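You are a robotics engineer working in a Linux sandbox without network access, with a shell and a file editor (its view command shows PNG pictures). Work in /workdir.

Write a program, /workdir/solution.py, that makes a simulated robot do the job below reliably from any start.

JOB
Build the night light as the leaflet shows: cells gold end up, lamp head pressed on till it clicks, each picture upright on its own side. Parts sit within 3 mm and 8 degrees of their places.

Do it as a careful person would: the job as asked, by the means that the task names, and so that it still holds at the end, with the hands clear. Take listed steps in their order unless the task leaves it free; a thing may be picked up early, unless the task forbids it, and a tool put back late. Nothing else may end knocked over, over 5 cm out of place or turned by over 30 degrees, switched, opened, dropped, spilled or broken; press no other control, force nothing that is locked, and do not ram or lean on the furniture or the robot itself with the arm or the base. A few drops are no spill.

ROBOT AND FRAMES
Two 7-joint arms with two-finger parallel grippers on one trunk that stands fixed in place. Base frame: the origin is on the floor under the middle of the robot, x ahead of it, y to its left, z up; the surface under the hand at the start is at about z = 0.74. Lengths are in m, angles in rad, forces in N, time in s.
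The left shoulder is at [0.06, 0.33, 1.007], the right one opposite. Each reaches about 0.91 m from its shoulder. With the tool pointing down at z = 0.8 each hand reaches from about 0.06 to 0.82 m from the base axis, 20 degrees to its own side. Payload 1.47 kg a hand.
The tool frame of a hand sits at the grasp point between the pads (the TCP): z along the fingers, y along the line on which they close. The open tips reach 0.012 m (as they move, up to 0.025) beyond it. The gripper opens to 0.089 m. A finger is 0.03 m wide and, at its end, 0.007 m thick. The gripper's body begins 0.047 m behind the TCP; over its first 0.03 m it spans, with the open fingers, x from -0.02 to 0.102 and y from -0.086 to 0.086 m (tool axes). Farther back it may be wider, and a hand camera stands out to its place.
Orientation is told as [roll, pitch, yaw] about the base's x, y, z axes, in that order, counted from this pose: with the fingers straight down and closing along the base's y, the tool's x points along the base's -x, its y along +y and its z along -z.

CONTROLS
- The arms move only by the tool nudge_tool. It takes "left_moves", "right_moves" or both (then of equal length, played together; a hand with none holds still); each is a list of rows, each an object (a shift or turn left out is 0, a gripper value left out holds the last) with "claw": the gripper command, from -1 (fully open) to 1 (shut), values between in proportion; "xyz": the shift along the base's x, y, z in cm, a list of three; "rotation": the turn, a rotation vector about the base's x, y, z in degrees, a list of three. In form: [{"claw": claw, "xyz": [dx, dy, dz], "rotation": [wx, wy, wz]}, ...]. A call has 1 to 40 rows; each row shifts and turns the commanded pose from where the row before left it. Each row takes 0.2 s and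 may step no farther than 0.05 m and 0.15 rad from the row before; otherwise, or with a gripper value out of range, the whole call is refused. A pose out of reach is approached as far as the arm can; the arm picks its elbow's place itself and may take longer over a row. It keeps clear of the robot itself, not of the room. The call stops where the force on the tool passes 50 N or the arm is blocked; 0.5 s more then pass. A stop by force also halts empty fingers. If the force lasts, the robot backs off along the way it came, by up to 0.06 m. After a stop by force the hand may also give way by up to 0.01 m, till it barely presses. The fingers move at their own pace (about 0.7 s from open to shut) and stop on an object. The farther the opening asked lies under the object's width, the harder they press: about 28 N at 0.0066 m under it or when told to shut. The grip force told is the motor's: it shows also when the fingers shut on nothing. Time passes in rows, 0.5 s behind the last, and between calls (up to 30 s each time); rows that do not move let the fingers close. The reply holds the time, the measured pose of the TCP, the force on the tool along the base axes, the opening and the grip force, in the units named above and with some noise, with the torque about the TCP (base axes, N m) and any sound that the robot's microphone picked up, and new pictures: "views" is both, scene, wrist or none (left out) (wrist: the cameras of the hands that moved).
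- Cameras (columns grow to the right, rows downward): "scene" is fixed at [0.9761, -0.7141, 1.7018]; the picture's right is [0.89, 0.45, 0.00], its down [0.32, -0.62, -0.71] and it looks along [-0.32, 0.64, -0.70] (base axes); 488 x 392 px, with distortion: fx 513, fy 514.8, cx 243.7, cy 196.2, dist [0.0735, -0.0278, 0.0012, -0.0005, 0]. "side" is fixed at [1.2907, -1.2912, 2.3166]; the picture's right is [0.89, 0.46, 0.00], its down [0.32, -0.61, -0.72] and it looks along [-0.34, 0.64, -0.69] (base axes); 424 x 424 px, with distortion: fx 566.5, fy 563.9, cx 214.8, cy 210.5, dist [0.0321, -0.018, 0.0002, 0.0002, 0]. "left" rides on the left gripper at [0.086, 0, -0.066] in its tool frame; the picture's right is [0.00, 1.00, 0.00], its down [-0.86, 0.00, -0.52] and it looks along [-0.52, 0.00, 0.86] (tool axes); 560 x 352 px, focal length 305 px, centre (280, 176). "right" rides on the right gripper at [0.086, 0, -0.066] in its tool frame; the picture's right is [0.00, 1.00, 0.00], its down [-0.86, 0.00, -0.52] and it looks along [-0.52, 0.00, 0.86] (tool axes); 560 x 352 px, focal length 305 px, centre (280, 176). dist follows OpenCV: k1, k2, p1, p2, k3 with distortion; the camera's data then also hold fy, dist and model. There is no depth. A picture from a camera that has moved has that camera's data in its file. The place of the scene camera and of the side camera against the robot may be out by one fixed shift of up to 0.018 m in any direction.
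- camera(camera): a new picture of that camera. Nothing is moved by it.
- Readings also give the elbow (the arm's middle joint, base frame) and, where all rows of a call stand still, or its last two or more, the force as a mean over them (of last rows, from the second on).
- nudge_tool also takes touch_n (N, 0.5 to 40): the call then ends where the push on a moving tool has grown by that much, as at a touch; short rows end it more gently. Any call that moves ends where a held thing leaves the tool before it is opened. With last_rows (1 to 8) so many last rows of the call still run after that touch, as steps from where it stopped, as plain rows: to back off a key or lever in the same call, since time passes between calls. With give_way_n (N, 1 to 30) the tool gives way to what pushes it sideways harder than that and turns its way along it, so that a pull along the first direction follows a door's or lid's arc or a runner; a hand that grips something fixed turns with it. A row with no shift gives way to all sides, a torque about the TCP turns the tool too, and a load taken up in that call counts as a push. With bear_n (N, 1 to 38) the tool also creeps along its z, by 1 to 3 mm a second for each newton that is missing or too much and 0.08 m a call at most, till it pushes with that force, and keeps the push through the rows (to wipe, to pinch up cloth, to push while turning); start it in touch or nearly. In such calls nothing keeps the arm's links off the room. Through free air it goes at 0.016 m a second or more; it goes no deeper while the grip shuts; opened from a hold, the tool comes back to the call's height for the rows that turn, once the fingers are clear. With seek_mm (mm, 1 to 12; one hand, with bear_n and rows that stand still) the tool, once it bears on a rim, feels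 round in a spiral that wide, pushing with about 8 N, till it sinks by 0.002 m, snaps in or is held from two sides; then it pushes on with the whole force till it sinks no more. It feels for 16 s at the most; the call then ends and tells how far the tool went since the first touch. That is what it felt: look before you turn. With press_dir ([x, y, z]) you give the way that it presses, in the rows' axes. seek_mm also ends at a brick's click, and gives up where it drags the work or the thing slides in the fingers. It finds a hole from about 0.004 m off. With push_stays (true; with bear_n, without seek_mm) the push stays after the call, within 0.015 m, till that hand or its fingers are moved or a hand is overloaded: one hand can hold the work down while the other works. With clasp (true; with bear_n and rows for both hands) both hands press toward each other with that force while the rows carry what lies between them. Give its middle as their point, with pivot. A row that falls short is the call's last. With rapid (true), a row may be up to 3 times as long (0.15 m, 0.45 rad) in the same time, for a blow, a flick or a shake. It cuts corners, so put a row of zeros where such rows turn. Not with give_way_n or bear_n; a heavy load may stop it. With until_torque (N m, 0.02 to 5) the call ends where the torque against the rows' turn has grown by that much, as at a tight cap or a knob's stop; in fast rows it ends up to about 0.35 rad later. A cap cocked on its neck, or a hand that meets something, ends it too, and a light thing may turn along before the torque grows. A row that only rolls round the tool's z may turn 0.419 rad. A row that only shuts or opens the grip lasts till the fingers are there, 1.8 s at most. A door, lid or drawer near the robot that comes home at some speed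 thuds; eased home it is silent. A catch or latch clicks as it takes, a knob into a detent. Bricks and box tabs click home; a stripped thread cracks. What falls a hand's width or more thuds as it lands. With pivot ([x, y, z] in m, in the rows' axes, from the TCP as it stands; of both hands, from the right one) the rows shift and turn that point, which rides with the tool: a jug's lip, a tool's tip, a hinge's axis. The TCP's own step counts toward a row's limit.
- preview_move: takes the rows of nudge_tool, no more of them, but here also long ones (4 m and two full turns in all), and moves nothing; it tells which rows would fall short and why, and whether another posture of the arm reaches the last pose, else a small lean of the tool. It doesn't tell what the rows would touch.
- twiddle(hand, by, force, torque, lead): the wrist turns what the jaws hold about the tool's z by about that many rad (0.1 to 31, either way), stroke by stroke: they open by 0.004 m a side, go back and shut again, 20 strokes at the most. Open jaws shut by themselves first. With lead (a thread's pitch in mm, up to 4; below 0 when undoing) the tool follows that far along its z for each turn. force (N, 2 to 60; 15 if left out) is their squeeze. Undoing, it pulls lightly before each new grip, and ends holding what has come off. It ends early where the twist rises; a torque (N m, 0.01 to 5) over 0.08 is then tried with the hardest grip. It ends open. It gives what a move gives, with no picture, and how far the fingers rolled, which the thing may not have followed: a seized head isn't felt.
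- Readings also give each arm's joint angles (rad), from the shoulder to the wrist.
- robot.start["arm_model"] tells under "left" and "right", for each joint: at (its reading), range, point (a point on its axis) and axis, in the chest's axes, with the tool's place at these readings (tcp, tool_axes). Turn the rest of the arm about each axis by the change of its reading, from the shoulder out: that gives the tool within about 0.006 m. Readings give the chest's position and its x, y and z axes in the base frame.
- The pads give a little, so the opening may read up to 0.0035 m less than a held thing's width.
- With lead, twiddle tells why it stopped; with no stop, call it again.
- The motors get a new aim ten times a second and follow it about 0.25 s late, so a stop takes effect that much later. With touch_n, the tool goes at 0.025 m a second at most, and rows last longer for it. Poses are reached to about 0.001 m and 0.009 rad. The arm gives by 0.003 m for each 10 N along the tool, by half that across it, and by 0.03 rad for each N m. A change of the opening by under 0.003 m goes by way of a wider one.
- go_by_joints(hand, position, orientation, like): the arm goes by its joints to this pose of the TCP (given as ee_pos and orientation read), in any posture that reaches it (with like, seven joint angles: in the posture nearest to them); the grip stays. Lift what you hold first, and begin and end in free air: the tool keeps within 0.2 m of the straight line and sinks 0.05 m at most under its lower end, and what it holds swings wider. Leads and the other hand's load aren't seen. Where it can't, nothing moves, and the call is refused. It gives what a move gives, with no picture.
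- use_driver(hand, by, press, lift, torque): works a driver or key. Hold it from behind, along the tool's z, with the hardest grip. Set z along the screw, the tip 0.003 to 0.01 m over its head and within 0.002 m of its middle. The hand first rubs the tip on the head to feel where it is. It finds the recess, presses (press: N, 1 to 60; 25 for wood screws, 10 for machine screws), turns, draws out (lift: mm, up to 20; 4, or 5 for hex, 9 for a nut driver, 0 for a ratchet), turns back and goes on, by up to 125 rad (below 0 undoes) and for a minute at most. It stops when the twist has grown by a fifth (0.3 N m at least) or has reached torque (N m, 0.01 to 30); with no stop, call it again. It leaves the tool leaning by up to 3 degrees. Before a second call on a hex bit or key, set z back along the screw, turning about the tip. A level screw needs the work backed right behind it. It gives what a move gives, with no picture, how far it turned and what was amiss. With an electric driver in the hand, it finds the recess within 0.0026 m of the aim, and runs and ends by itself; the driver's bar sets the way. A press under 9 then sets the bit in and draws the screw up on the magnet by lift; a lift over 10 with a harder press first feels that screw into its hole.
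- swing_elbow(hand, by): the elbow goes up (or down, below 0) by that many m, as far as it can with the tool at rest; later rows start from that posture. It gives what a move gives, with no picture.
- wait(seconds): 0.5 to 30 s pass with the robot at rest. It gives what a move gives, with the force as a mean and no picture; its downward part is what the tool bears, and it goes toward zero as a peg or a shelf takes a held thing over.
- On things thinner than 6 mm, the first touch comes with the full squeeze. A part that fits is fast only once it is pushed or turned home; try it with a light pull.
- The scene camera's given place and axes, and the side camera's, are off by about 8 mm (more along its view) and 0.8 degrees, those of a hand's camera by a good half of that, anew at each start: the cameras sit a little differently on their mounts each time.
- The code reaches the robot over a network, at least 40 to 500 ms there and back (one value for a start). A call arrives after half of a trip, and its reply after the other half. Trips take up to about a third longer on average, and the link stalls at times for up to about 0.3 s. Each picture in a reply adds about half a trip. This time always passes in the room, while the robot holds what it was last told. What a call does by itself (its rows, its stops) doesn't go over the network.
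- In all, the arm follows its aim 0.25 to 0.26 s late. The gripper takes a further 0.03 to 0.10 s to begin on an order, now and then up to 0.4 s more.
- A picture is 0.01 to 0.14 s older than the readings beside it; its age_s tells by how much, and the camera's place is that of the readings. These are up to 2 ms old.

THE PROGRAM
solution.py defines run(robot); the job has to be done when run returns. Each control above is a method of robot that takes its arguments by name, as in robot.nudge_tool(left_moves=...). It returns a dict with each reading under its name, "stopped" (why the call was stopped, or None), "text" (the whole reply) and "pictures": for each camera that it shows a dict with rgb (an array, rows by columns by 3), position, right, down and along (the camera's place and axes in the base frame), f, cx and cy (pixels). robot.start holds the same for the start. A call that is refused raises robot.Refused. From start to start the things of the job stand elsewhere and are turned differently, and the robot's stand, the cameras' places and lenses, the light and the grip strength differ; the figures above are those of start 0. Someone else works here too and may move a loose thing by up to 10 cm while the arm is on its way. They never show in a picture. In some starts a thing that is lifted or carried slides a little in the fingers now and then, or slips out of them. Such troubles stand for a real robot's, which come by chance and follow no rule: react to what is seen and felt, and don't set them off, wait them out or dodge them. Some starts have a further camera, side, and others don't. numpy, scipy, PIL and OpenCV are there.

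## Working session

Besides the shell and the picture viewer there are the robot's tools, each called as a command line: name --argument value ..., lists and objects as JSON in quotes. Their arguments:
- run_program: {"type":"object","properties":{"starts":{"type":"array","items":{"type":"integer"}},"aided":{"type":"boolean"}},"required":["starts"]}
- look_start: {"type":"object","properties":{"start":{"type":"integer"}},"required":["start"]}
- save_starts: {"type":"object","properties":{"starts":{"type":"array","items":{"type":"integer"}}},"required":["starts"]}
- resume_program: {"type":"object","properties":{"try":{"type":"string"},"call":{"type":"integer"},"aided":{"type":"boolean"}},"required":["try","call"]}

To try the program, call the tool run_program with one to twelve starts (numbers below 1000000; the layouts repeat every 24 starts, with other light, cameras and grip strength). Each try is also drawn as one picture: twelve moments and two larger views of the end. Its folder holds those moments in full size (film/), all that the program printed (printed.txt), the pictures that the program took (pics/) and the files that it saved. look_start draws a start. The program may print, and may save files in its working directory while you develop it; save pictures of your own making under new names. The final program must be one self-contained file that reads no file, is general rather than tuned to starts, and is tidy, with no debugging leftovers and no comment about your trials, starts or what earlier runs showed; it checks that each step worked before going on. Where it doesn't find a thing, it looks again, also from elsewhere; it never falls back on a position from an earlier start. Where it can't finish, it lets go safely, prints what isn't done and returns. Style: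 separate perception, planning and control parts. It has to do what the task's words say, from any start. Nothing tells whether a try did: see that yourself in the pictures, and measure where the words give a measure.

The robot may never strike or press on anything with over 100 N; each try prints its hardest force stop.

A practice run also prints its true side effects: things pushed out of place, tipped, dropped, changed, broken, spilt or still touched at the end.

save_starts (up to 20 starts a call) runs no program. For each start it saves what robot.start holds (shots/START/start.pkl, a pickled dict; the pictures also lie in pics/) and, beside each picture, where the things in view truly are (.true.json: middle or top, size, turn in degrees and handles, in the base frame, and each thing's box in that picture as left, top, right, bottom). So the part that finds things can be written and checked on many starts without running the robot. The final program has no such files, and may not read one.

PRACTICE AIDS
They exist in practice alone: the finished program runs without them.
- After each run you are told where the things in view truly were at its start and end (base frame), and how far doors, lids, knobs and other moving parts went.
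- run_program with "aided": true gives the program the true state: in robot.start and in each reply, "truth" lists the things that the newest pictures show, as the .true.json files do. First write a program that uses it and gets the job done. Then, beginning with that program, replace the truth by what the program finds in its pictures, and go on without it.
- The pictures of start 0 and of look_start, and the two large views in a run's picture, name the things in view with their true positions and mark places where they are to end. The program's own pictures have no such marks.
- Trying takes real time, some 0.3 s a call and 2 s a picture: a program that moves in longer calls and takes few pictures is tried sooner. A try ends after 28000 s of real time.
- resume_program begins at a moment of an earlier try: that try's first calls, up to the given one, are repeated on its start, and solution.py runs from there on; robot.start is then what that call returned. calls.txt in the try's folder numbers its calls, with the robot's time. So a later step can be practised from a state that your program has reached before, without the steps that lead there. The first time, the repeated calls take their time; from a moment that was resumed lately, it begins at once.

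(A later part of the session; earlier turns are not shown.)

```bash
cd /workdir && cat src/e_z_next.py src/i_run.py
```

```text
# ----------------------------------------------------------------------------
# Planning: the next move
# ----------------------------------------------------------------------------

NO_PLAN = np.inf, None


class Planner:
    """Decides which part goes where next, and by which hand and grasp. A plan is a cost and a Move or a Drag."""

    def __init__(self, kit, hands):
        self.kit, self.hands = kit, hands
        self.tried = []     # points at which a part was missed, pressed on or laid down

    def obstacles(self, but=None):
        return Obstacles(self.kit.at_rest(but))

    def fit_for(self, part, holder):
        return (FITS if holder is self.kit.base else HOLDER_FITS)[part.kind]

    def short_for(self, grasp, holder):
        """How far over its seat a part is let go."""
        return grasp.short if holder is self.kit.base else 0

    def times_tried(self, point):
        return sum(norm(point - other) < 0.02 for other in self.tried)

    def remoteness(self, point):
        """How far a point is from where the nearer arm works best."""
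        return abs(min(norm((point - hand.arm.shoulder)[:2]) for hand in self.hands) - 0.53)

    # Moves from one place to another

    def stance(self, hand, obstacles, grasp, part, holder, poses, affordable=np.inf):
        """Of the poses on a holder (or on the table) the best to bring a part to with a grasp: its cost and index."""
        if holder is None:
            return best_stance(hand.arm, obstacles, grasp, poses, APPROACH, affordable)
        fit, short = self.fit_for(part, holder), self.short_for(grasp, holder)
        if short > 0.9 * (fit.entry - fit.safe):
            return NO_PLAN
        poses = shifted(holder.pose @ poses, Z * short)
        return best_stance(hand.arm, obstacles, grasp, poses, fit.hover - short, affordable)

    def plan(self, part, grasps, goals, best=NO_PLAN):
        """The cheapest plan that brings a part to a goal (a holder, poses on it, a cost); best if none is cheaper."""
        obstacles, turns = self.obstacles(part), symmetries(part.shape)
        for grasp, hand in itertools.product(sorted(grasps, key=lambda grasp: grasp.cost), self.hands):
            cost = grasp.cost + 0.08 * (not hand.active)
            pick, k = best_stance(hand.arm, obstacles, grasp, part.pose @ turns, APPROACH, best[0] - cost)
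            if k is None:
                continue
            cost += pick * (1 + self.times_tried((part.pose @ turns[k] @ grasp.local)[:3, 3]))
            for holder, poses, extra in goals:
                if cost + extra < best[0]:
                    put, n = self.stance(hand, obstacles, grasp, part, holder, poses, best[0] - cost - extra)
                    if cost + put + extra < best[0]:
                        best = cost + put + extra, Move(part, turns[k], hand, grasp, holder, poses[n])
        return best

    def plan_fitting(self, part, place):
        goals = [(self.kit.base, place @ symmetries(part.shape), 0)]
        best = self.plan(part, grasps_for(part.kind), goals)
        if best[0] > BRUSHING and part.parent is None and part.kind in ("post", "panel", "frame"):
            return self.plan(part, rescue_grasps_for(part.kind), goals, best)
        return best

    def plan_pressing(self, part):
        """The hand and the tool pose with which shut fingers touch a part to press it home; None if no hand can."""
        obstacles, point, options = self.obstacles(part), PRESS_POINTS[part.kind], []
        poses = part.pose @ symmetries(part.shape)
        heights = poses[:, 2] @ np.r_[point * MM, 1]
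        poses = poses[heights > heights.max() - MM]
        for tilt, heading, hand in itertools.product((0, 12, 24, 35), (0, 90, 180, 270), self.hands):
            grasp = Grasp(point, 0, 0, 0, heading, tilt)
            cost, k = best_stance(hand.arm, obstacles, grasp, poses, 0.02, np.inf)
            if k is not None:
                options.append((cost + grasp.cost + 0.1 * (not hand.active), (hand, poses[k] @ grasp.local)))
        return cheapest(options)[1]

    def lift_for(self, hand, up):
        """How far the part just gripped has to be lifted along up to be clear of everything."""
        obstacles, body, least = self.obstacles(), hand.body(), FITS[hand.held.kind].lift
        for lift in np.arange(least, 0.13, 0.015):
            T = shifted(hand.tool, up * lift)
            if hand.arm.strain(T) < 3 and obstacles.clearance(placed(body, T), table=False) > 3 * MM:
                return lift
        return least

    # Stopovers, for a part that has to be gripped anew

    def holder_goals(self, part, holders):
        """The vacant places of a part in those holders, as goals."""
        goals = []
        for holder in holders:
            places = [T @ symmetries(part.shape) for owner, T in self.kit.places_of(part)
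                      if owner is holder and (part.parent is not holder or norm((T - part.local)[:3, 3]) > MM)]
            if places:
                goals.append((holder, np.concatenate(places), 0 if holder is self.kit.base else 0.5))
        return goals

    def outlook(self, part):
        """A function that tells, for poses of a part on the table, what it costs to get it from there into a holder."""
        obstacles, ways = self.obstacles(part), []
        goals = self.holder_goals(part, (self.kit.base, self.kit.tray, self.kit.rack))
        for grasp, hand in itertools.product(grasps_for(part.kind) + rescue_grasps_for(part.kind), self.hands):
            costs = [self.stance(hand, obstacles, grasp, part, holder, poses, NO_OUTLOOK - grasp.cost)[0] + extra
                     for holder, poses, extra in goals]
            ways.append((grasp.cost + min(costs, default=np.inf), hand, grasp))

        def cost_from(poses):
            best = NO_OUTLOOK
            for cost, hand, grasp in sorted(ways, key=lambda way: way[0]):
                if cost < best:
                    best = min(best, cost + best_stance(hand.arm, obstacles, grasp, poses, APPROACH, best - cost)[0])
            return best

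        return cost_from

    def standing_goals(self, part, obstacles, outlook):
        shape, goals = part.shape, []
        yaws = np.array([upright(0, 0, 0, yaw) for yaw in np.arange(24) * np.pi / 12])
        for spot in free_spots(obstacles, self.kit.area, norm(shape.surface[:, :2]).max() + 0.02):
            cost = outlook(shifted(yaws, spot)) + 2 * self.remoteness(spot) + self.times_tried(spot)
            goals.append((None, shifted(yaws, spot), cost))
            if part.kind == "roof":     # let go at this slant, it drops on its foot
                slanted = on_table(shape, pose(rotation=turn(Y * np.radians(55))) @ pose(-shape.middle))
                goals.append((None, shifted(yaws @ slanted, spot * (1, 1, 0)), cost + 3))
        return goals

    def lying_goals(self, part, obstacles, outlook):
        goals = []
        for spot, heading in itertools.product(free_spots(obstacles, self.kit.area, 0.04), np.arange(12) * np.pi / 6):
            flat, tipped = lying_poses(part, spot, heading)
            room = obstacles.clearance(part.shape.at(flat[0]), 0.04, table=False)
            if room > 0.012:
                cost = 1 + outlook(flat) + 4 * self.remoteness(spot) + (0.04 - room) / 0.02 + 2 * self.times_tried(spot)
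                goals.append((None, flat, cost))
                if len(tipped):
                    goals.append((None, tipped, cost + 2))
        return goals

    def table_goals(self, part, outlook):
        """Poses on the table at which a part can be set down, as goals."""
        obstacles, goals = self.obstacles(part), []
        if part.kind not in ("post", "panel"):
            goals += self.standing_goals(part, obstacles, outlook)
        if part.kind not in ("frame", "roof"):
            goals += self.lying_goals(part, obstacles, outlook)
        return sorted(goals, key=lambda goal: goal[2])

    def plan_setting_down(self, hand):
        """The holder (None for the table) and the pose to which the held part can be brought; None if there is none."""
        part, obstacles, options = hand.held, self.obstacles(), []
        goals = self.holder_goals(part, (self.kit.tray, self.kit.rack)) + self.table_goals(part, self.outlook(part))
        for holder, poses, extra in goals:
            cost, k = self.stance(hand, obstacles, hand.grasp, part, holder, poses)
            if k is not None:
                options.append((cost + extra, (holder, poses[k])))
        return cheapest(options)[1]

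    # Drags, for a part that can't be gripped where it is

    def stroke(self, part, obstacles, point, shift):
        """The Drag with which shut fingers, pressed on a point of a part, go by that shift; None if no hand can."""
        poses = np.array([upright(*point, yaw) for yaw in np.arange(12) * np.pi / 6])
        for tilt, hand in itertools.product((0, 20, 40), self.hands):
            grasp = Grasp((0, 0, FINGER * np.sin(np.radians(tilt))), 0, 0, 0, 0, tilt)
            for start in poses @ grasp.local:
                way = np.array([shifted(start, shift * share) for share in (0, 1, 0.5, 0.25, 0.75)])
                in_reach = hand.arm.strain(shifted(way, Z * 0.02)).max() < 2
                if in_reach and all(crowding(obstacles, grasp, T) < 3 for T in way):
                    return Drag(part, hand, start, shift)
        return None

    def freeing_drag(self, part, outlook):
        """A Drag that brings a lying part to where it can be gripped, or at least towards more room; or None."""
        obstacles, surface, middle = self.obstacles(part), apply(part.pose, part.shape.surface), part.middle
        if part.parent or np.ptp(surface[:, 2]) > 75 * MM:
            return None
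        lying = on_table(part.shape, levelled(part.pose, part.shape.middle)) @ symmetries(part.shape)
        here, *others = [(outlook(shifted(lying, shift)) + 25 * self.remoteness(middle + shift) - 100 * room, shift)
                         for shift, room in drag_shifts(part, self.kit.known(but=part), self.kit.area)]
        better = sorted((option for option in others if option[0] < here[0] - 0.2), key=lambda option: option[0])
        for (_, shift), (ahead, aside) in itertools.product(better[:20], DRAG_POINTS):
            point = middle + (ahead * unit(shift) + aside * np.cross(Z, unit(shift))) * MM
            under = surface[norm((surface - point)[:, :2]) < 6 * MM]
            if len(under) and (drag := self.stroke(part, obstacles, np.r_[point[:2], under[:, 2].max()], shift)):
                return drag
        return None

    def righting_drag(self, part):
        """For a part that stands askew in its place on the base, the Drag that draws its top back; else None."""
        top = PRESS_POINTS[part.kind] * MM
        for holder, place in self.kit.places_of(part):
            seated, point = holder.pose @ place, apply(part.pose, top)
            shift = (apply(seated, top) - point) * (1, 1, 0)
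            askew = norm((seated - part.pose)[:3, 3]) < 5 * MM and 2 * MM < norm(shift) < 18 * MM
            if holder is self.kit.base and askew and self.times_tried(point) < 2:
                return self.stroke(part, self.obstacles(part), point, shift)
        return None

    # The choice

    def plan_detour(self, part, best):
        """For a part that can't well be fitted from where it is: a stopover, or else a drag, or else best."""
        grasps = grasps_for(part.kind) + rescue_grasps_for(part.kind)
        best = self.plan(part, grasps, self.holder_goals(part, (self.kit.tray, self.kit.rack)), best)
        if best[0] < BRUSHING:
            return best
        outlook = self.outlook(part)
        best = self.plan(part, grasps, self.table_goals(part, outlook), best)
        drag = self.freeing_drag(part, outlook) if best[0] > BRUSHING else None
        return (BRUSHING, drag) if drag else best

    def share_out(self, parts):
        """A plan for each part of a step, with the step's places shared out so that all are easy to reach."""
        plans = [[self.plan_fitting(part, T) for holder, T in self.kit.places_of(part) if holder is self.kit.base]
                 or [NO_PLAN] for part in parts]
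        orders = list(itertools.permutations(range(min(map(len, plans))), len(parts))) or [[0] * len(parts)]
        shares = ([own[k] for own, k in zip(plans, order)] for order in orders)
        return min(shares, key=lambda share: sum(min(cost, 50) for cost, _ in share))

    def choose(self, parts, stopover=False):
        """The next move with the parts of a step, or None: the hardest of those that go well, fallen parts first."""
        for part in parts:
            if not stopover and (drag := self.righting_drag(part)):
                return drag
        plans = []
        for part, (cost, move) in zip(parts, self.share_out(parts)):
            if cost > BRUSHING or stopover:
                cost, move = self.plan_detour(part, (cost + BRUSHING * stopover, move))
            if move:
                plans.append(((cost < BRUSHING, part.parent is None, cost), move))
        log("cost", max([plan[0] for plan in plans], default=[99])[-1])
        return max(plans, key=lambda plan: plan[0], default=NO_PLAN)[1]


def cheapest(options):
    return min(options, key=lambda option: option[0], default=NO_PLAN)


def run(robot):
    job = Job(robot)
    try:
        job.build()
    except Exception as trouble:
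        log(traceback.format_exc())
        print(f"Stopped: {trouble}")
    job.clear_hands()
    missing = [part.name for parts in job.kit.missing() for part in parts]
    print("Not fitted: " + ", ".join(missing) if missing else "The night light is built.")
```

```bash
cd /workdir && sed -n 1,520p solution.py
```

```text
"""Builds the night light kit as its leaflet shows.

The file has five parts: geometry, the kit's shapes, perception (finding the
parts in the hand cameras' pictures), planning (arm, grasp, path and order) and
control (moves, grips and the steps of the job).
"""
import collections
import contextlib
import functools
import itertools

import cv2
import numpy as np
from scipy.ndimage import distance_transform_edt
from scipy.spatial import cKDTree
from scipy.spatial.transform import Rotation

MM = 0.001
HANDS = ("left", "right")
X, Y, Z = np.eye(3)


# ----------------------------------------------------------------------------
# Geometry: poses are 4 x 4 matrices
# ----------------------------------------------------------------------------

def pose(position=(0, 0, 0), rotation=None):
    T = np.eye(4)
    T[:3, 3] = position
    if rotation is not None:
        T[:3, :3] = rotation
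    return T


def turn(vector):
    return cv2.Rodrigues(np.asarray(vector, float))[0]


def turn_vector(R):
    return Rotation.from_matrix(R).as_rotvec()


def upright(x, y, z, yaw=0.0):
    return pose((x, y, z), turn(Z * yaw))


def about(point, vector):
    """The turn about an axis through that point."""
    R = turn(vector)
    return pose(point - R @ point, R)


def inverse(T):
    return pose(-T[:3, :3].T @ T[:3, 3], T[:3, :3].T)


def rigid(T):
    """The pose without the rounding errors that it has gathered."""
    return None if T is None else pose(T[:3, 3], Rotation.from_matrix(T[:3, :3]).as_matrix())


def apply(T, points):
    return np.asarray(points) @ T[:3, :3].T + T[:3, 3]


def shifted(T, shift):
    T = T.copy()
    T[..., :3, 3] += shift
    return T


def yaw_of(T):
    return np.arctan2(T[1, 0] - T[0, 1], T[0, 0] + T[1, 1])


def lean_of(T):
    return np.arccos(np.clip(T[2, 2], -1, 1))


def x_upwards(T):
    """The pose turned about its own z till its x points up as far as it can."""
    return T @ upright(0, 0, 0, np.arctan2(T[2, 1], T[2, 0]))


def levelled(T, point):
    """The pose turned about a point of its own till its most upright axis is vertical."""
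    up = max(np.vstack([T[:3, :3].T, -T[:3, :3].T]), key=lambda axis: axis[2])
    return about(apply(T, point), unit(np.cross(up, Z)) * np.arccos(min(up[2], 1))) @ T


def wrap(angle, period=2 * np.pi):
    return (angle + period / 2) % period - period / 2


def unit(v):
    return v / np.maximum(np.linalg.norm(v, axis=-1, keepdims=True), 1e-12)


def norm(v):
    return np.linalg.norm(v, axis=-1)


# ----------------------------------------------------------------------------
# The kit: shapes (in mm, origin at the foot) and the places of its parts
# ----------------------------------------------------------------------------

TABLE = 0.74                # each hand's height error against it is measured
CORNERS = ((-1, -1), (1, -1), (1, 1), (-1, 1))
NO_SOLIDS = np.zeros(0, [("frame", float, (4, 4)), ("half", float, 3), ("round", bool)])


class Shape:
    """Solids that hide and obstruct, edges to fit, and coloured spots to search for."""

    def __init__(self, period=2 * np.pi):
        self.period = period    # turn about z after which it looks the same; 0 if round
        self.solids, self.hulls, self.spots = NO_SOLIDS, [], []
        self.motif = np.zeros((0, 3))   # points of another colour, which tell one end from the other
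        self.points, self.tangents = np.zeros((0, 3)), np.zeros((0, 3))

    def box(self, xs, ys, zs, slope=0.0, is_round=False):
        low, high = np.array([xs, ys, zs], float).T * MM
        frame = pose(rotation=turn(X * slope)) @ pose((low + high) / 2)
        self.solids = np.append(self.solids, np.array((frame, np.abs(high - low) / 2, is_round), NO_SOLIDS.dtype))

    def cylinder(self, radius, zs):
        self.box((-radius, radius), (-radius, radius), zs, is_round=True)

    def edge(self, points, tangents):
        self.points = np.vstack([self.points, np.asarray(points) * MM])
        self.tangents = np.vstack([self.tangents, unit(tangents)])

    def line(self, a, b, spacing=3.0):
        a, b = np.array(a, float), np.array(b, float)
        count = max(2, int(round(norm(b - a) / spacing)))
        self.edge(a + np.outer((np.arange(count) + 0.5) / count, b - a), np.tile(b - a, (count, 1)))

    def rectangle(self, x, y, half_x, half_y, z, trim, spacing=3.0):
        for side in (-1, 1):
            self.line((x - half_x + trim, y + side * half_y, z), (x + half_x - trim, y + side * half_y, z), spacing)
            self.line((x + side * half_x, y - half_y + trim, z), (x + side * half_x, y + half_y - trim, z), spacing)

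    def circle(self, x, y, radius, z, count):
        points = ring(radius, z, count)
        self.edge(points + (x, y, 0), np.cross(Z, points))

    def outline(self, points):
        """A convex piece that is known by its outline."""
        self.hulls.append(np.asarray(points, float) * MM)

    def turned(self, profile):
        self.outline(np.vstack([ring(radius, z, 48) for radius, z in profile]))

    def spot(self, colour, points):
        self.spots.append((colour, np.asarray(points, float).reshape(-1, 3) * MM))

    def at(self, T):
        return placed(self.solids, T)

    def middle(self):
        return (self.surface.min(0) + self.surface.max(0)) / 2

    def surface(self):
        points = []
        for frame, half, is_round in self.solids:
            spacing = 4 * MM if half.max() < 0.1 else 12 * MM
            cloud = grid(*[np.linspace(-1, 1, 2 * int(h / spacing) + 3) for h in half])
            cloud = cloud[np.abs(cloud).max(1) == 1]
            if is_round:
                cloud[:, :2] = unit(cloud[:, :2]) * np.abs(cloud[:, :2]).max(1, keepdims=True)
            points.append(apply(frame, cloud * half))
        return np.vstack(points)


def placed(solids, T):
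    solids = solids.copy()
    solids["frame"] = T @ solids["frame"]
    return solids


def on_table(shape, T):
    """The pose raised or lowered till the shape touches the table."""
    return shifted(T, Z * (TABLE - apply(T, shape.surface)[:, 2].min()))


def symmetries(shape):
    """The turns about z that leave a shape looking the same."""
    return np.array([upright(0, 0, 0, yaw) for yaw in np.arange(0, 6.28, shape.period or np.pi / 12)])


def ring(radius, z, count):
    angles = np.arange(count) * 2 * np.pi / count
    return np.c_[radius * np.cos(angles), radius * np.sin(angles), np.full(count, float(z))]


def grid(xs, ys, zs):
    return np.array(list(itertools.product(xs, ys, zs)), float)


def border(half_x, half_y, z, count=4):
    along = np.linspace(-1, 1, count)
    return np.unique(np.vstack([grid(along, (-1, 1), [1]), grid((-1, 1), along, [1])]), axis=0) * (half_x, half_y, z)


def base_shape():
    s = Shape(np.pi / 2)
    s.box((-61, 61), (-61, 61), (0, 20))
    s.cylinder(23, (20, 30))
    s.cylinder(18.5, (30, 38))
    s.rectangle(0, 0, 61, 61, 20, 8, 4)
    for a, b in CORNERS:
        s.rectangle(47 * a, 47 * b, 5.8, 5.8, 20, 1.5, 2)
    for a in (-1, 1):
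        s.circle(8.6 * a, 0, 7.5, 38, 20)
    s.spot("walnut", np.vstack([grid((-30, 0, 30), (-53, 53), [20]), grid((-53, 53), (-30, 0, 30), [20]),
                                border(35, 35, 20, 3)]))
    s.spot("black", ring(11, 38, 8))
    s.spot("table", border(75, 75, 8))
    return s


def tray_shape():
    s = Shape()
    s.box((-60, 60), (-80, 80), (0, 18))
    s.rectangle(0, 0, 60, 80, 18, 10, 4)
    s.spot("beech", np.vstack([border(52, 72, 18, 5), grid([0], (-55, -28, 0, 28, 55), [18])]))
    s.spot("table", border(74, 94, 8))
    return s


def rack_shape():
    s = Shape(np.pi)
    s.box((-55, 55), (-80, 80), (0, 30))
    s.rectangle(0, 0, 55, 80, 30, 10, 4)
    s.spot("beech", border(48, 73, 30, 5))
    s.spot("table", border(70, 95, 10))
    return s


def cell_shape():
    s = Shape(0)
    s.cylinder(7, (0, 48.5))
    s.turned([(6.6, 0), (7.1, 0.7), (7.1, 47.8), (6.7, 48.5)])
    s.turned([(2.5, 48.5), (2.5, 50)])
    s.circle(0, 0, 7.1, 32.2, 20)
    s.circle(0, 0, 6.8, 48.5, 20)
    s.spot("gold", np.vstack([ring(4, 46, 3), grid([0], [0], (36, 40, 44))]))
    s.spot("black", grid([0], [0], (4, 12, 20, 27)))
    return s


def post_shape():
    """Origin at the shoulder over the tenon; the grooves face +x and +y."""
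    s, half = Shape(), 8.8
    s.box((-9, 9), (-9, 9), (0, 110))
    s.box((-5, 5), (-5, 5), (-13, 0))
    s.cylinder(3.8, (110, 119))
    s.turned([(3.4, 110.3), (3.4, 116.8), (2, 119)])
    s.rectangle(0, 0, 5, 5, -12.5, 1, 1.3)
    for a, b in CORNERS:
        s.line((a * half, b * half, 2), (a * half, b * half, 108), 6)
    for order, side in itertools.product(([0, 1, 2], [1, 0, 2]), (-1, 1)):
        for ends, spacing in ((((half, 2.15, 8), (half, 2.15, 108)), 8), (((half, 3, 110), (half, 8, 110)), 1.5),
                              (((-half, 0, 110), (-half, 8, 110)), 1.5), (((half, 6, 0), (half, 8, 0)), 1),
                              (((-half, 6, 0), (-half, 8, 0)), 1)):
            s.line(*(np.array(ends) * (1, side, 1))[:, order], spacing)
    s.spot("walnut", np.vstack([border(6, 6, 107, 2), grid([0], [0], range(-6, 100, 17))]))
    s.spot("beech", (0, 0, 117))
    return s


def panel_shape(colour, motif=()):
    s = Shape(np.pi)
    s.motif = np.array([(a * x, b * 1.5, z) for x, z in motif for a, b in CORNERS]).reshape(-1, 3) * MM
    s.box((-42, 42), (-1.5, 1.5), (0, 109))
    s.outline(grid((-42, 42), (-1.5, 1.5), (0, 109)))
    for x, z in itertools.product((-42, 42), (0, 109)):
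        s.line((x, -1.1, z), (x, 1.1, z), 0.5)
    s.spot(colour, np.vstack([grid((-34, -17, 0, 17, 34), [0], (6, 95, 104)), grid((-36, 36), [0], (30, 55, 80))]))
    return s


def lamp_shape():
    s = Shape(0)
    s.cylinder(23, (0, 63))
    s.turned([(22.9, 0), (22.9, 50.4), (20, 58.1), (14, 62)])
    s.spot("milk", np.vstack([ring(13, 58, 8), [(0, 0, 60)], ring(10, 35, 4)]))
    s.spot("table", ring(38, 35, 12))
    return s


def frame_shape():
    s = Shape(np.pi / 2)
    for side in (-1, 1):
        s.box((-61, 61), (30 * side, 61 * side), (0, 11))
        s.box((30 * side, 61 * side), (-30, 30), (0, 11))
    s.rectangle(0, 0, 61, 61, 11, 8, 4)
    s.rectangle(0, 0, 30, 30, 11, 3, 3)
    for a, b in CORNERS:
        s.circle(47 * a, 47 * b, 4, 11, 10)
    s.spot("walnut", np.vstack([grid((-30, 0, 30), (-53, -38, 38, 53), [11]),
                                grid((-53, -38, 38, 53), (-30, 0, 30), [11])]))
    s.spot("table", np.vstack([border(18, 18, 5, 3), border(73, 73, 5, 3)]))
    return s


def roof_shape():
    s = Shape(np.pi / 2)
    s.box((-42, 42), (-42, 42), (10, 14))
    s.box((-29, 29), (-29, 29), (0, 20))
    s.box((-17, 17), (-17, 17), (20, 28))
    s.cylinder(8.7, (28, 47))
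    s.outline(np.vstack([grid((-42, 42), (-42, 42), (10.4, 13.1)), grid((-10, 10), (-10, 10), [30])]))
    s.turned([(8.7, 30.3), (8.7, 45), (7.2, 46.5)])
    s.rectangle(0, 0, 29, 29, 0, 4)
    s.motif = ring(4, 47, 6) * MM
    s.spot("red", np.vstack([border(36, 36, 16), border(25, 25, 22, 3)]))
    s.spot("gold", ring(2.5, 46, 3))
    s.spot("table", border(52, 52, 6))
    return s


def leaflet_shape():
    """Origin at the middle of its front edge."""
    s, slope = Shape(), np.radians(60)
    sheet = turn(X * slope).T
    s.box((-212, 212), (0, 307), (-12, 0), slope=slope)
    s.box((-212, 212), (120, 200), (0, 180))
    for a, b in (((-210, 0), (210, 0)), ((-210, 0), (-210, 305)), ((210, 0), (210, 305)), ((-210, 305), (210, 305))):
        s.line((*a, 0) @ sheet, (*b, 0) @ sheet, 12)
    for side in (-1, 1):
        s.line((102 + 34 * side, 20, 0) @ sheet, (102 + 34 * side, 80, 0) @ sheet, 5)
        s.line((72, 50 + 34 * side, 0) @ sheet, (132, 50 + 34 * side, 0) @ sheet, 5)
    s.spot("print", np.vstack([grid((84, 120), (32, 50, 68), [0]), grid((-120, -103, -86), (45, 70), [0]),
                               grid((-175, -152, -130), [218], [0])]) @ sheet)
    s.spot("paper", np.vstack([grid((-185, -155, -50, 0, 50, 155, 185), (25, 70), [0]),
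                               grid((-105, 0, 105), (130, 230), [0])]) @ sheet)
    return s


def seat(x, y, z, quarters=0):
    return upright(x * MM, y * MM, z * MM, quarters * np.pi / 2)


PANEL_COLOURS = {"star": "yellow", "cloud": "green", "moon": "blue", "cat": "pink"}
PANEL_MOTIFS = {"star": ((0, 72), (10, 68), (20, 28)), "cloud": ((8, 72), (20, 63)),
                "moon": ((0, 34), (4, 35)), "cat": ((22, 76), (2, 32))}

# Where the holders keep the parts.
TRAY_CELLS = [seat(x, -55, 6) for x in (-30, 30)]
TRAY_POSTS = [seat(-30, 0, 19), seat(30, 0, 19), seat(-30, 55, 19, -1), seat(30, 55, 19, 1)]
RACK_SLOTS = [seat(0, y, 6) for y in (-60, -20, 20, 60)]

# Where the leaflet puts them on the base, whose red tab points to -y.
BASE_TAB = grid((-6, 0, 6), [-63.3], [13]) * MM
CELL_PLACES = [seat(x, 0, 20) for x in (-8.6, 8.6)]
LAMP_PLACE = seat(0, 0, 30)
POST_PLACES = [seat(47 * a, 47 * b, 20, k) for k, (a, b) in enumerate(CORNERS)]
PANEL_PLACES = {"star": seat(-47, 0, 20, 3), "cloud": seat(0, 47, 20, 2),
                "moon": seat(47, 0, 20, 1), "cat": seat(0, -47, 20, 0)}
FRAME_PLACE = seat(0, 0, 130)
ROOF_PLACE = seat(0, 0, 131)


class Thing:
    """A body in the room. With a parent it rides on that, at the pose local."""

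    def __init__(self, name, shape, local=None, parent=None):
        self.name, self.shape = name, shape
        self.kind = name.split()[-1]
        self.parent, self.children, self.last_seen = None, [], None
        self.attach(parent, local)

    def attach(self, parent, local):
        if self.parent:
            self.parent.children.remove(self)
        self.parent, self.local = parent, rigid(local)
        if parent:
            parent.children.append(self)

    def lose(self):
        if self.pose is not None:
            self.last_seen = self.pose
        self.attach(None, None)

    @property
    def pose(self):
        if self.parent is None:
            return self.local
        return None if self.parent.pose is None else self.parent.pose @ self.local

    @pose.setter
    def pose(self, T):
        self.local = rigid(T if self.parent is None else inverse(self.parent.pose) @ T)

    @property
    def middle(self):
        return apply(self.pose, self.shape.middle)

    @property
    def root(self):
        return self.parent.root if self.parent else self

    def family(self):
        """Itself and all that rides on it, each with its pose relative to it."""
        members = [(self, np.eye(4))]
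        for child in self.children:
            members += [(thing, child.local @ T) for thing, T in child.family()]
        return members

    def solids(self):
        return self.shape.at(self.pose)

    def top(self):
        return max(apply(thing.pose, thing.shape.surface)[:, 2].max() for thing, _ in self.family())


def solids_of(things):
    return np.concatenate([NO_SOLIDS] + [thing.solids() for thing in things], dtype=NO_SOLIDS.dtype)


class Kit:
    """All things of the job. A pose of None means not found yet."""

    def __init__(self):
        self.base = Thing("base", base_shape())
        self.tray = Thing("post holder", tray_shape())
        self.rack = Thing("panel holder", rack_shape())
        self.lamp = Thing("lamp", lamp_shape())
        self.frame = Thing("top frame", frame_shape())
        self.roof = Thing("roof", roof_shape())
        self.leaflet = Thing("leaflet", leaflet_shape())
        self.cells = [Thing("cell", cell_shape(), T, self.tray) for T in TRAY_CELLS]
        self.posts = [Thing("post", post_shape(), T, self.tray) for T in TRAY_POSTS]
        self.panels = {name: Thing(name + " panel", panel_shape("picture"), T, self.rack)
                       for name, T in zip(PANEL_COLOURS, RACK_SLOTS)}
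        self.loose = [self.base, self.tray, self.rack, self.frame, self.roof, self.lamp, self.leaflet]
        self.parts = self.cells + [self.lamp] + self.posts + list(self.panels.values()) + [self.frame, self.roof]
        self.things = [self.base, self.tray, self.rack, self.leaflet] + self.parts
        self.area = None    # the outline of the piece of table that the things stand on

    def known(self, but=None):
        return [thing for thing in self.things if thing.pose is not None and thing is not but]

    def at_rest(self, but=None):
        """The known things that are in no hand."""
        return [thing for thing in self.known(but) if thing.root in self.things]

    def places_of(self, part):
        """The vacant places that suit a part, on the base and in its holder: each the holder and a pose on that."""
        places = [(self.base, T) for step in self.steps() for other, T in zip(*step) if other.name == part.name]
        places += {"cell": [(self.tray, T) for T in TRAY_CELLS],
                   "post": [(self.tray, T @ seat(0, 0, 0, k)) for T in TRAY_POSTS for k in range(4)],
                   "panel": [(self.rack, T) for T in RACK_SLOTS]}.get(part.kind, [])
        feet = [other.pose[:3, 3] for other in self.known(but=part) if other.kind == part.kind]
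        return [(holder, T) for holder, T in places
                if all(norm(foot - (holder.pose @ T)[:3, 3]) > 8 * MM for foot in feet)]

    def shut_in(self, part):
        """Whether a part is one of those that the top frame holds, and that is on."""
        return self.frame.parent is self.base and part not in (self.frame, self.roof)

    def missing(self):
        """For each step that is not done, the parts that are not on the base."""
        steps = [[part for part in parts if part.parent is not self.base] for parts, _ in self.steps()]
        return [parts for parts in steps if parts]

    def steps(self):
        """The leaflet's steps, each with its parts and their places on the base."""
        panels, places = [self.panels[name] for name in PANEL_PLACES], list(PANEL_PLACES.values())
        return [(self.cells, CELL_PLACES), ([self.lamp], [LAMP_PLACE]), (self.posts, POST_PLACES),
                (panels[:2], places[:2]), (panels[2:], places[2:]),
                ([self.frame], [FRAME_PLACE]), ([self.roof], [ROOF_PLACE])]


def finger_reach(gap):
    """How far the fingertips stand out beyond the TCP at this opening."""
    return np.interp(gap, (0, 0.02, 0.044, 0.067, 0.089), (0.025, 0.0248, 0.023, 0.0187, 0.012))


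@functools.cache
def finger_shape(gap, opening=None):
    """The fingers in the tool frame; with an opening, the room that they take from gap up to that."""
    s, tip, inner, outer = Shape(), finger_reach(gap) / MM, gap / 2 / MM, (opening or gap) / 2 / MM
    for side in (-1, 1):
        s.box((-15.5, 15.5), (side * inner, side * (outer + 6.5)), (tip - 48, tip))
        s.box((-11, 11), (side * inner, side * (outer + 13)), (tip - 38, tip - 12))
        s.box((-14, 14), (side * inner, side * (outer + 21)), (tip - 56, tip - 37))
    return s


@functools.cache
def jaws_shape(gap):
    """The room between the fingers, in the tool frame."""
    s, tip = Shape(), finger_reach(gap) / MM
    s.box((-15.5, 15.5), (-gap / 2 / MM, gap / 2 / MM), (tip - 48, tip))
    return s


@functools.cache
def hand_shape(gap):
    """The hand without its fingers, in the tool frame."""
    s, link = Shape(), 52 + 34 * gap / 0.089
    s.box((-20, 29), (-50, 50), (-80, -44))
    s.box((-31, 35), (-50, 50), (-147, -80))
    s.cylinder(42, (-290, -147))
    s.box((-8, 8), (-link, link), (-86, -32))
    s.box((69, 111), (-14, 14), (-98, -58))
    s.box((35, 80), (-6, 6), (-124, -88))
    s.box((-58, -31), (-26, 26), (-119, -76))
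    return s


# ----------------------------------------------------------------------------
# Perception
# ----------------------------------------------------------------------------

CAMERA_MOUNT = pose((0.0863, 0, -0.066), np.array([[0, 1, 0], [-0.8557, 0, -0.5174], [-0.5174, 0, 0.8557]]).T)
```

```bash
cd /workdir && sed -n 1,420p src/c_see.py
```

```text
# ----------------------------------------------------------------------------
# Perception
# ----------------------------------------------------------------------------

CAMERA_MOUNT = pose((0.0863, 0, -0.066), np.array([[0, 1, 0], [-0.8557, 0, -0.5174], [-0.5174, 0, 0.8557]]).T)

# Mean and spread of log(G), log(R/G) and log(B/G), each against the table's.
COLOURS = {
    "table": [((-0.12, 0.005, -0.008), (0.26, 0.025, 0.025))],
    "paper": [((-0.08, 0.07, -0.07), (0.2, 0.035, 0.03))],
    "milk": [((0.25, 0.1, -0.1), (0.2, 0.04, 0.04))],
    "walnut": [((-0.8, 0.34, -0.235), (0.24, 0.06, 0.06))],
    "beech": [((-0.27, 0.26, -0.295), (0.27, 0.04, 0.05))],
    "black": [((-1.6, 0.08, -0.01), (0.65, 0.09, 0.07))],
    "red": [((-0.95, 0.82, -0.12), (0.3, 0.15, 0.08)), ((-0.35, 0.48, -0.02), (0.3, 0.14, 0.06))],
    "print": [((-1.35, 0.65, -0.17), (0.35, 0.25, 0.1))],
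    "gold": [((-0.15, 0.28, -0.8), (0.42, 0.07, 0.22)), ((-0.6, 0.35, -1.25), (0.4, 0.07, 0.25))],
    "yellow": [((-0.05, 0.19, -0.6), (0.35, 0.04, 0.1))],
    "green": [((-0.25, -0.25, -0.21), (0.4, 0.06, 0.05))],
    "blue": [((-0.65, -0.17, 0.38), (0.35, 0.08, 0.08))],
    "pink": [((-0.17, 0.32, -0.01), (0.35, 0.06, 0.06))],
}
COLOURS["picture"] = [model for colour in PANEL_COLOURS.values() for model in COLOURS[colour]]

FOUND = 0.55        # the confidence that a search has to reach
MADE_OUT = 0.66     # the same for a part that may lie in any way
IN_PLACE = 0.62     # the support that a thing has where it is thought to be


class Camera:
    """What is learnt about a hand camera: how it sits on its mount, and how its arm's readings are off."""

    def __init__(self):
        self.error = np.zeros(9)    # shift and turn on the mount, shift in the room
        self.calibrated = False

    @property
    def offset(self):
        return self.error[6:]


class View:
    """One picture of a hand camera."""

    def __init__(self, picture, camera, gap, load=()):
        axes = np.c_[picture["right"], picture["down"], picture["along"]]
        self.stated = pose(picture["position"], Rotation.from_matrix(axes).as_matrix())
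        self.camera, self.finger_shape = camera, finger_shape(gap)
        self.load = {part: part.shape.at(part.local) for part in load}
        self.focal = picture["f"]
        self.centre = np.array([picture["cx"], picture["cy"]]) - 0.5
        self.image = cv2.GaussianBlur(picture["rgb"].astype(np.float32), (0, 0), 0.6)
        self.size = np.array(self.image.shape[1::-1])
        self.tints, self.level = self.against_table()
        self.cache = {}

    def against_table(self):
        """Colours as logarithms relative to the table, which is the commonest pale grey."""
        log = np.log(cv2.GaussianBlur(self.image, (0, 0), 0.8) + 4)
        tints = np.dstack([log[..., 1], log[..., 0] - log[..., 1], log[..., 2] - log[..., 1]])
        few = tints[::3, ::3].reshape(-1, 3)
        pale = few[(np.abs(few[:, 1]) < 0.17) & (np.abs(few[:, 2]) < 0.17)]
        if len(pale) < 100:
            pale = few
        pale = pale[pale[:, 0] > np.percentile(pale[:, 0], 90) - 0.55]
        grey = np.median(pale, axis=0)
        for _ in range(4):
            cooler = pale[:, 1] - pale[:, 2] < grey[1] - grey[2] + 0.03
            grey = np.median(pale[cooler], axis=0)
        return tints - grey.astype(np.float32), float(np.exp(grey[0]))

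    @property
    def pose(self):
        error = self.camera.error
        return shifted(self.stated @ pose(error[:3], turn(error[3:6])), error[6:])

    @property
    def tool(self):
        return shifted(self.stated @ inverse(CAMERA_MOUNT), self.camera.offset)

    def project(self, points):
        local = apply(inverse(self.pose), points)
        return local[..., :2] / np.maximum(local[..., 2:], 0.01) * self.focal + self.centre

    def inside(self, pixels, margin=3):
        return np.all((pixels > margin) & (pixels < self.size - 1 - margin), axis=-1)

    def fingers(self, but=None):
        """The solids of the fingers and of what they held."""
        held = [solids for part, solids in self.load.items() if part is not but]
        return placed(np.concatenate([self.finger_shape.solids] + held), self.tool)

    def covered(self, solids, grow=2 * MM):
        """For each pixel, 1 if it shows one of the solids."""
        mask = np.zeros(self.size[::-1], np.float32)
        for frame, half, is_round in solids:
            corners = grid(*[(-1, 1)] * 3) if not is_round else np.vstack([ring(1, z, 12) for z in (-1, 1)])
            pixels = self.project(apply(frame, corners * (half + grow)))
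            cv2.fillConvexPoly(mask, cv2.convexHull(np.int32(np.clip(pixels, -4000, 4000))), 1)
        return mask

    def clear(self):
        return 1 - self.covered(self.fingers())

    def distances(self, colour):
        return np.array([(((self.tints - np.float32(mean)) / np.float32(spread)) ** 2).sum(-1)
                         for mean, spread in COLOURS[colour]])

    def likeness(self, colour):
        """For each pixel, from 0 to 1, how well it suits the colour."""
        if colour not in self.cache:
            self.cache[colour] = 1 / (1 + (self.distances(colour).min(0) / 8) ** 2)
        return self.cache[colour]

    def chances(self):
        """For each colour and pixel, the chance that it has this colour and not another one."""
        densities = {}
        for colour in set(COLOURS) - {"picture"}:
            volumes = np.float32([np.prod(spread) for _, spread in COLOURS[colour]])[:, None, None]
            densities[colour] = ((1 + self.distances(colour) / 8) ** -5.5 / np.sqrt(volumes)).max(0)
        total = sum(densities.values()) + 0.04
        return {colour: np.float16(density / total) for colour, density in densities.items()}

    def slopes(self, blur):
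        """The structure tensor of the colour image, with gradients relative to the table's brightness."""
        if blur not in self.cache:
            image = cv2.GaussianBlur(self.image, (0, 0), blur) * (max(blur, 1.0) / self.level)
            gx, gy = (cv2.Sobel(image, cv2.CV_32F, *order, scale=1 / 8) for order in ((1, 0), (0, 1)))
            self.cache[blur] = np.dstack([(gx * gx).sum(-1), (gx * gy).sum(-1), (gy * gy).sum(-1)])
        return self.cache[blur]


def lookup(image, pixels, method=cv2.INTER_LINEAR):
    flat = np.float32(pixels).reshape(-1, 2)
    padded = np.resize(flat, (-(-max(len(flat), 1) // 1024), 1024, 2))
    values = cv2.remap(image, padded, None, method)
    return values.reshape(-1, *image.shape[2:])[:len(flat)].reshape(*pixels.shape[:-1], *image.shape[2:])


def hidden(points, eye, solids, grow):
    """Which points a solid, grown by that much, hides from the eye."""
    if not len(points) or not len(solids):
        return np.zeros(len(points), bool)
    middle = points.mean(0)
    sight, away = middle - eye, solids["frame"][:, :3, 3] - eye
    aside = norm(away - np.outer(np.clip(away @ sight / (sight @ sight), 0, 1), sight))
    solids = solids[aside < norm(solids["half"]) + norm(points - middle).max() + 2 * abs(grow)]
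    R, centre, size = solids["frame"][:, :3, :3], solids["frame"][:, None, :3, 3], solids["half"][:, None] + grow
    start, ray = (points - centre) @ R, (eye - points) @ R
    ray[np.abs(ray) < 1e-9] = 1e-9
    first, second = (-size - start) / ray, (size - start) / ray
    enter, leave = np.minimum(first, second).max(-1), np.maximum(first, second).min(-1)
    start, ray, is_round = start[..., :2], ray[..., :2], solids["round"][:, None]
    a, b = (ray ** 2).sum(-1), (start * ray).sum(-1)
    root = np.sqrt(np.maximum(b * b - a * ((start ** 2).sum(-1) - size[..., 0] ** 2), 0))
    enter = np.where(is_round, np.maximum(enter, (-b - root) / a), enter)
    leave = np.where(is_round, np.minimum(leave, (-b + root) / a), leave)
    return ((leave > np.maximum(enter, 0)) & (enter < 1)).any(0)


def within(points, solids, depth=0.0):
    """Which points lie more than that deep inside a solid."""
    inside = np.zeros(points.shape[:-1], bool)
    for frame, half, is_round in solids:
        near = np.all(np.abs(points - np.float32(frame[:3, 3])) < np.abs(frame[:3, :3]) @ half, axis=-1)
        local, half = apply(inverse(frame), points[near]), half - depth
        inside[near] |= np.all(np.abs(local) < half, axis=-1) & (~is_round | (norm(local[:, :2]) < half[0]))
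    return inside


def open_spots(thing):
    """By colour, the spots of a thing and of what rides on it that can be seen from above."""
    spots, family = {}, thing.family()
    for member, T in family:
        others = np.concatenate([NO_SOLIDS] + [other.shape.at(P) for other, P in family if other is not member])
        for colour, points in member.shape.spots:
            if member is thing or colour != "table":
                points = apply(T, points)
                for point in points[~hidden(points, Z, others, 0)]:
                    spots.setdefault(colour, []).append(point)
    return spots


def outline_samples(view, corners):
    """Points and directions along the outline of a convex piece as the view sees it."""
    pixels = view.project(corners)
    order = cv2.convexHull(np.float32(pixels), returnPoints=False)[:, 0]
    order = np.r_[order, order[0]]
    way = np.r_[0, np.cumsum(norm(np.diff(pixels[order], axis=0)))]
    count = int(np.clip(way[-1] / 4, 10, 200))
    at = (np.arange(count) + 0.5) * way[-1] / count
    side = np.searchsorted(way, at) - 1
    a, b = corners[order[side]], corners[order[side + 1]]
    share = (at - way[side]) / (way[side + 1] - way[side])
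    near, far = (np.maximum(apply(inverse(view.pose), p)[:, 2], 0.01) for p in (a, b))
    share = share * near / (share * near + (1 - share) * far)
    return a + share[:, None] * (b - a), unit(b - a)


class Eyes:
    """Finds and measures the kit's things in views."""

    def __init__(self, kit):
        self.kit = kit

    # What should be visible

    def in_sight(self, view, thing, points, own=True):
        """Which of the thing's points are in the picture and not hidden."""
        eye = view.pose[:3, 3]
        seen = view.inside(view.project(points))
        others = solids_of(self.kit.known(but=thing))
        ahead = points + unit(eye - points) * 2 * MM
        for solids, grow, start in ((view.fingers(but=thing), 1.5 * MM, points), (others, 0.4 * MM, ahead),
                                    (thing.solids() if own else NO_SOLIDS, -0.4 * MM, points)):
            seen[seen] = ~hidden(start[seen], eye, solids, grow)
        return seen

    def edges(self, view, thing, family=True):
        """Visible edge points of a thing and the edges' normals in the picture."""
        points, tangents = [np.zeros((0, 3))], [np.zeros((0, 3))]
        for member in [m for m, _ in thing.family()] if family else [thing]:
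            T, shape = member.pose, member.shape
            groups = [(apply(T, shape.points), shape.tangents @ T[:3, :3].T, True)]
            groups += [(*outline_samples(view, apply(T, hull)), False) for hull in shape.hulls]
            for p, t, own in groups:
                seen = self.in_sight(view, member, p, own)
                points.append(p[seen])
                tangents.append(t[seen])
        points, tangents = np.vstack(points), np.vstack(tangents)
        along = unit(view.project(points + tangents * 1e-4) - view.project(points))
        return points, np.c_[along[:, 1], -along[:, 0]]

    # What the pictures show there

    @staticmethod
    def measure(view, points, normals, reach):
        """For each edge point, how many pixels along its normal the picture's edge lies, and how strong that is."""
        steps = np.arange(-np.ceil(reach) - 1, np.ceil(reach) + 1.01, 0.5)
        line = view.project(points)[:, None] + normals[:, None] * steps[:, None]
        along = np.c_[-normals[:, 1], normals[:, 0]][:, None]
        profile = sum(lookup(view.image, line + k * along, cv2.INTER_CUBIC) for k in (-1, 0, 1)) / 3
        slope = norm(profile[:, 2:] - profile[:, :-2]) / view.level
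        before, here, after = slope[:, :-2], slope[:, 1:-1], slope[:, 2:]
        steps = steps[2:-2]
        merit = np.where((here >= before) & (here > after), np.sqrt(here) * np.exp(-0.5 * (steps / reach) ** 2), 0)
        pick = np.arange(len(points)), merit.argmax(1)
        fine = 0.25 * (before[pick] - after[pick]) / np.minimum(before[pick] - 2 * here[pick] + after[pick], -1e-6)
        return steps[pick[1]] + np.clip(fine, -0.3, 0.3), np.where(merit[pick] > 0, here[pick], 0)

    def support(self, views, thing, slack=None):
        """The share of the visible edge that the pictures confirm, and the number of points."""
        good = count = 0
        for view in views:
            points, normals = self.edges(view, thing)
            shift, strength = self.measure(view, points, normals, 2)
            close = np.abs(shift) < (slack or (1.1 if view.camera.calibrated else 2.5))
            good += np.sum(close * np.clip(strength / 0.05 - 0.4, 0, 1))
            count += len(points)
        return good / max(count, 1), count

    def colour_match(self, views, thing, colour=None):
        """For each spot of the thing that is in sight, how well it has its colour (or the one given)."""
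        values = []
        for view, (own_colour, points) in itertools.product(views, thing.shape.spots):
            if own_colour != "table":
                points = apply(thing.pose, points)
                points = points[self.in_sight(view, thing, points, own=False)]
                values += list(lookup(view.likeness(colour or own_colour), view.project(points)))
        return values

    def plainness(self, views, thing):
        """How much of the thing's main colour the views show where its motif should be."""
        motif, values = apply(thing.pose, thing.shape.motif), []
        for view in views:
            pixels = view.project(motif[self.in_sight(view, thing, motif)])
            values += list(lookup(view.likeness(thing.shape.spots[0][0]), pixels))
        return np.mean(values or 0)

    def openness(self, views, thing):
        """How much of the table shows through the thing's middle, which tells the top frame from the base."""
        middle, values = apply(thing.pose, border(12, 12, 5, 3) * MM), []
        for view in views:
            pixels = view.project(middle[self.in_sight(view, thing, middle, own=False)])
            values += list(lookup(view.likeness("table"), pixels))
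        return np.mean(values or 0)

    # Fitting

    def scan(self, views, thing, frame, spans, blur, caution=0.001):
        """Moves the thing to the best of a grid of shifts and turns, given in that frame.

        caution: how many edge points each millimetre or degree of change has to gain.
        """
        trials = np.array(list(itertools.product(*spans)), float)
        turns = Rotation.from_rotvec(trials[:, 3:]).as_matrix().astype(np.float32)
        score = np.zeros(len(trials))
        for view in views:
            points, normals = self.edges(view, thing)
            thin = slice(None, None, len(points) // 250 + 1)
            local, (nx, ny) = np.float32(apply(inverse(frame), points[thin])), np.float32(normals[thin].T)
            moved = local @ turns.transpose(0, 2, 1) + np.float32(trials[:, None, :3])
            xx, xy, yy = np.moveaxis(lookup(view.slopes(blur), view.project(apply(frame, moved))), -1, 0)
            across = np.maximum(xx * nx * nx + 2 * xy * nx * ny + yy * ny * ny, 0)
            slope = np.sqrt(across) * across / (xx + yy + 1e-9)
            score += (slope / (slope + 0.04)).sum(1) * (len(points) / max(len(local), 1))
        best = trials[np.argmax(score - caution * (norm(trials[:, :3]) / MM + np.degrees(norm(trials[:, 3:]))))]
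        thing.pose = frame @ pose(best[:3], turn(best[3:])) @ inverse(frame) @ thing.pose

    def fit(self, views, priors, cameras=None, reaches=(3, 2, 1.5, 1.5), sightings=None):
        """Least-squares fit of things' poses (and cameras' errors) to the edges in the views.

        priors: for each thing its likeliest pose, a frame, and six spreads of shift and turn in that frame.
        cameras: for each camera to be calibrated its nine spreads.
        sightings: for pairs of a view and a thing, a pose in the camera's frame to fit to instead of the picture.
        """
        cameras = cameras or {}
        spread = np.maximum(np.concatenate([p[2] for p in priors.values()] + list(cameras.values())), 1e-7)
        first = dict(zip(cameras, range(6 * len(priors), len(spread), 9)))
        for reach in reaches:
            state = []
            for thing, (likeliest, frame, _) in priors.items():
                D = inverse(frame) @ thing.pose @ inverse(likeliest) @ frame
                state += [D[:3, 3], turn_vector(D[:3, :3])]
            state = np.concatenate(state + [camera.error for camera in cameras])
            rows, shifts, trust = [np.zeros((0, len(spread)))], [[]], [[]]
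            for view, (k, (thing, (_, frame, _))) in itertools.product(views, enumerate(priors.items())):
                if sightings is not None and (view, thing) not in sightings:
                    continue
                eye, (points, normals) = view.pose, self.edges(view, thing)
                if sightings is None:
                    shift, strength = self.measure(view, points, normals, reach)
                else:
                    sighted = view.project(apply(eye @ sightings[view, thing] @ inverse(thing.pose), points))
                    shift, strength = ((sighted - view.project(points)) * normals).sum(1), np.ones(len(points))
                local = apply(inverse(eye), points)
                pull = np.c_[normals, -(normals * local[:, :2]).sum(1) / local[:, 2]] * view.focal / local[:, 2:]
                room = pull @ eye[:3, :3].T
                own = room @ frame[:3, :3]
                row = np.zeros((len(points), len(spread)))
                levers = apply(inverse(frame), points) - state[6 * k:6 * k + 3]
                row[:, 6 * k:6 * k + 6] = np.c_[own, np.cross(levers, own)]
                if view.camera in first:
                    row[:, first[view.camera]:first[view.camera] + 9] = -np.c_[pull, np.cross(local, pull), room]
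                rows.append(row * spread)
                shifts.append(shift)
                trust.append(np.clip(strength / 0.08 - 0.25, 0, 1))
            rows, shifts, trust = np.vstack(rows), np.concatenate(shifts), np.concatenate(trust)
            step = np.zeros(len(spread))
            for width in (0.5, 0.3, 0.22, 0.22):
                weight = trust / (1 + ((shifts - rows @ step) / (width * reach)) ** 2) / 0.8 ** 2
                step = np.linalg.solve(rows.T @ (rows * weight[:, None]) + np.eye(len(step)),
                                       rows.T @ (weight * shifts) - state / spread)
            state = state + step * spread
            for k, (thing, (likeliest, frame, _)) in enumerate(priors.items()):
                change = state[6 * k:6 * k + 6]
                thing.pose = frame @ pose(change[:3], turn(change[3:])) @ inverse(frame) @ likeliest
            for camera, k in first.items():
                camera.error = state[k:k + 9]

    @staticmethod
    def resting(thing):
        """The prior of a thing that rests on the table."""
        turnable = thing.shape.period or lean_of(thing.pose) > 0.1
        return thing.pose, pose(thing.middle), np.array([0.01, 0.01, 0, 0, 0, 0.1 if turnable else 0])

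    def locate(self, views, thing, reach=6 * MM, turned=0.09):
        """Measures a thing on the table whose place is roughly known."""
        for shift, angle, blur in ((reach, turned, 1.6), (reach / 3, turned / 3, 0.8)):
            shifts = np.linspace(-shift, shift, 9)
            _, frame, spread = self.resting(thing)
            angles = np.linspace(-angle, angle, 7) if spread[5] else [0]
            self.scan(views, thing, frame, [shifts, shifts, [0], [0], [0], angles], blur)
        self.fit(views, {thing: self.resting(thing)})

    def refit(self, views, thing, enough=IN_PLACE):
        """Measures a thing that should not have moved. Returns its support, or None if too little of it is in sight."""
        before = thing.pose
        self.fit(views, {thing: self.resting(thing)}, reaches=(4, 3, 2, 1.5))
        support, count = self.support(views, thing)
        if support < enough and count > 30:
            thing.pose = before
            self.locate(views, thing)
            support, count = self.support(views, thing)
        log("follow", thing.name, (thing.pose - before)[:3, 3] * 1000, np.degrees(wrap(yaw_of(thing.pose) - yaw_of(before))), support, count)
        if support < enough or count <= 30:
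            thing.pose = before
        return support if count > 30 else None

    def sighting(self, view, thing):
        """The thing's pose in the camera's frame, by this view alone; None if that does not show it well."""
        before, eye = thing.pose, view.pose
        sight = unit(before[:3, 3] - eye[:3, 3])
        side = unit(np.cross(eye[:3, 1], sight))
        frame = pose(before[:3, 3], np.c_[side, np.cross(sight, side), sight])
        for reach, count, angles, blur in ((18 * MM, 19, [0], 1.6), (3 * MM, 7, (-0.02, 0, 0.02), 0.8)):
            shifts = np.linspace(-reach, reach, count)
            self.scan([view], thing, frame, [shifts, shifts, 1.5 * shifts[::2], [0], [0], angles], blur)
        self.fit([view], {thing: (thing.pose, frame, np.array([0.003, 0.003, 0.005, 0.02, 0.02, 0.02]))})
        support, count = self.support([view], thing, slack=1.1)
        seen, thing.pose = inverse(eye) @ thing.pose, before
        return seen if support > 0.6 and count > 60 else None

    def calibrate(self, views, things, spreads):
        """Fits the cameras' errors and the things' poses together. Returns the support in the worst view."""
        pairs = [(view, thing) for view in views for thing in things if len(self.edges(view, thing)[0]) > 60]
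        sightings = {pair: seen for pair in pairs if (seen := self.sighting(*pair)) is not None}
        for options in ({"reaches": (40, 20, 10, 6), "sightings": sightings}, {}):
            self.fit(views, {thing: self.resting(thing) for thing in things}, spreads, **options)
        for camera in spreads:
            camera.calibrated = True
        return min(max(self.support([view], thing)[0] for other, thing in pairs if other is view) for view, _ in pairs)

    def in_hand(self, view, part, pads):
        """Measures how a held part sits between the pads, and returns the support for that.

        It mostly slides along its own z. That it has rolled on a round knob, or swung between the pads,
```

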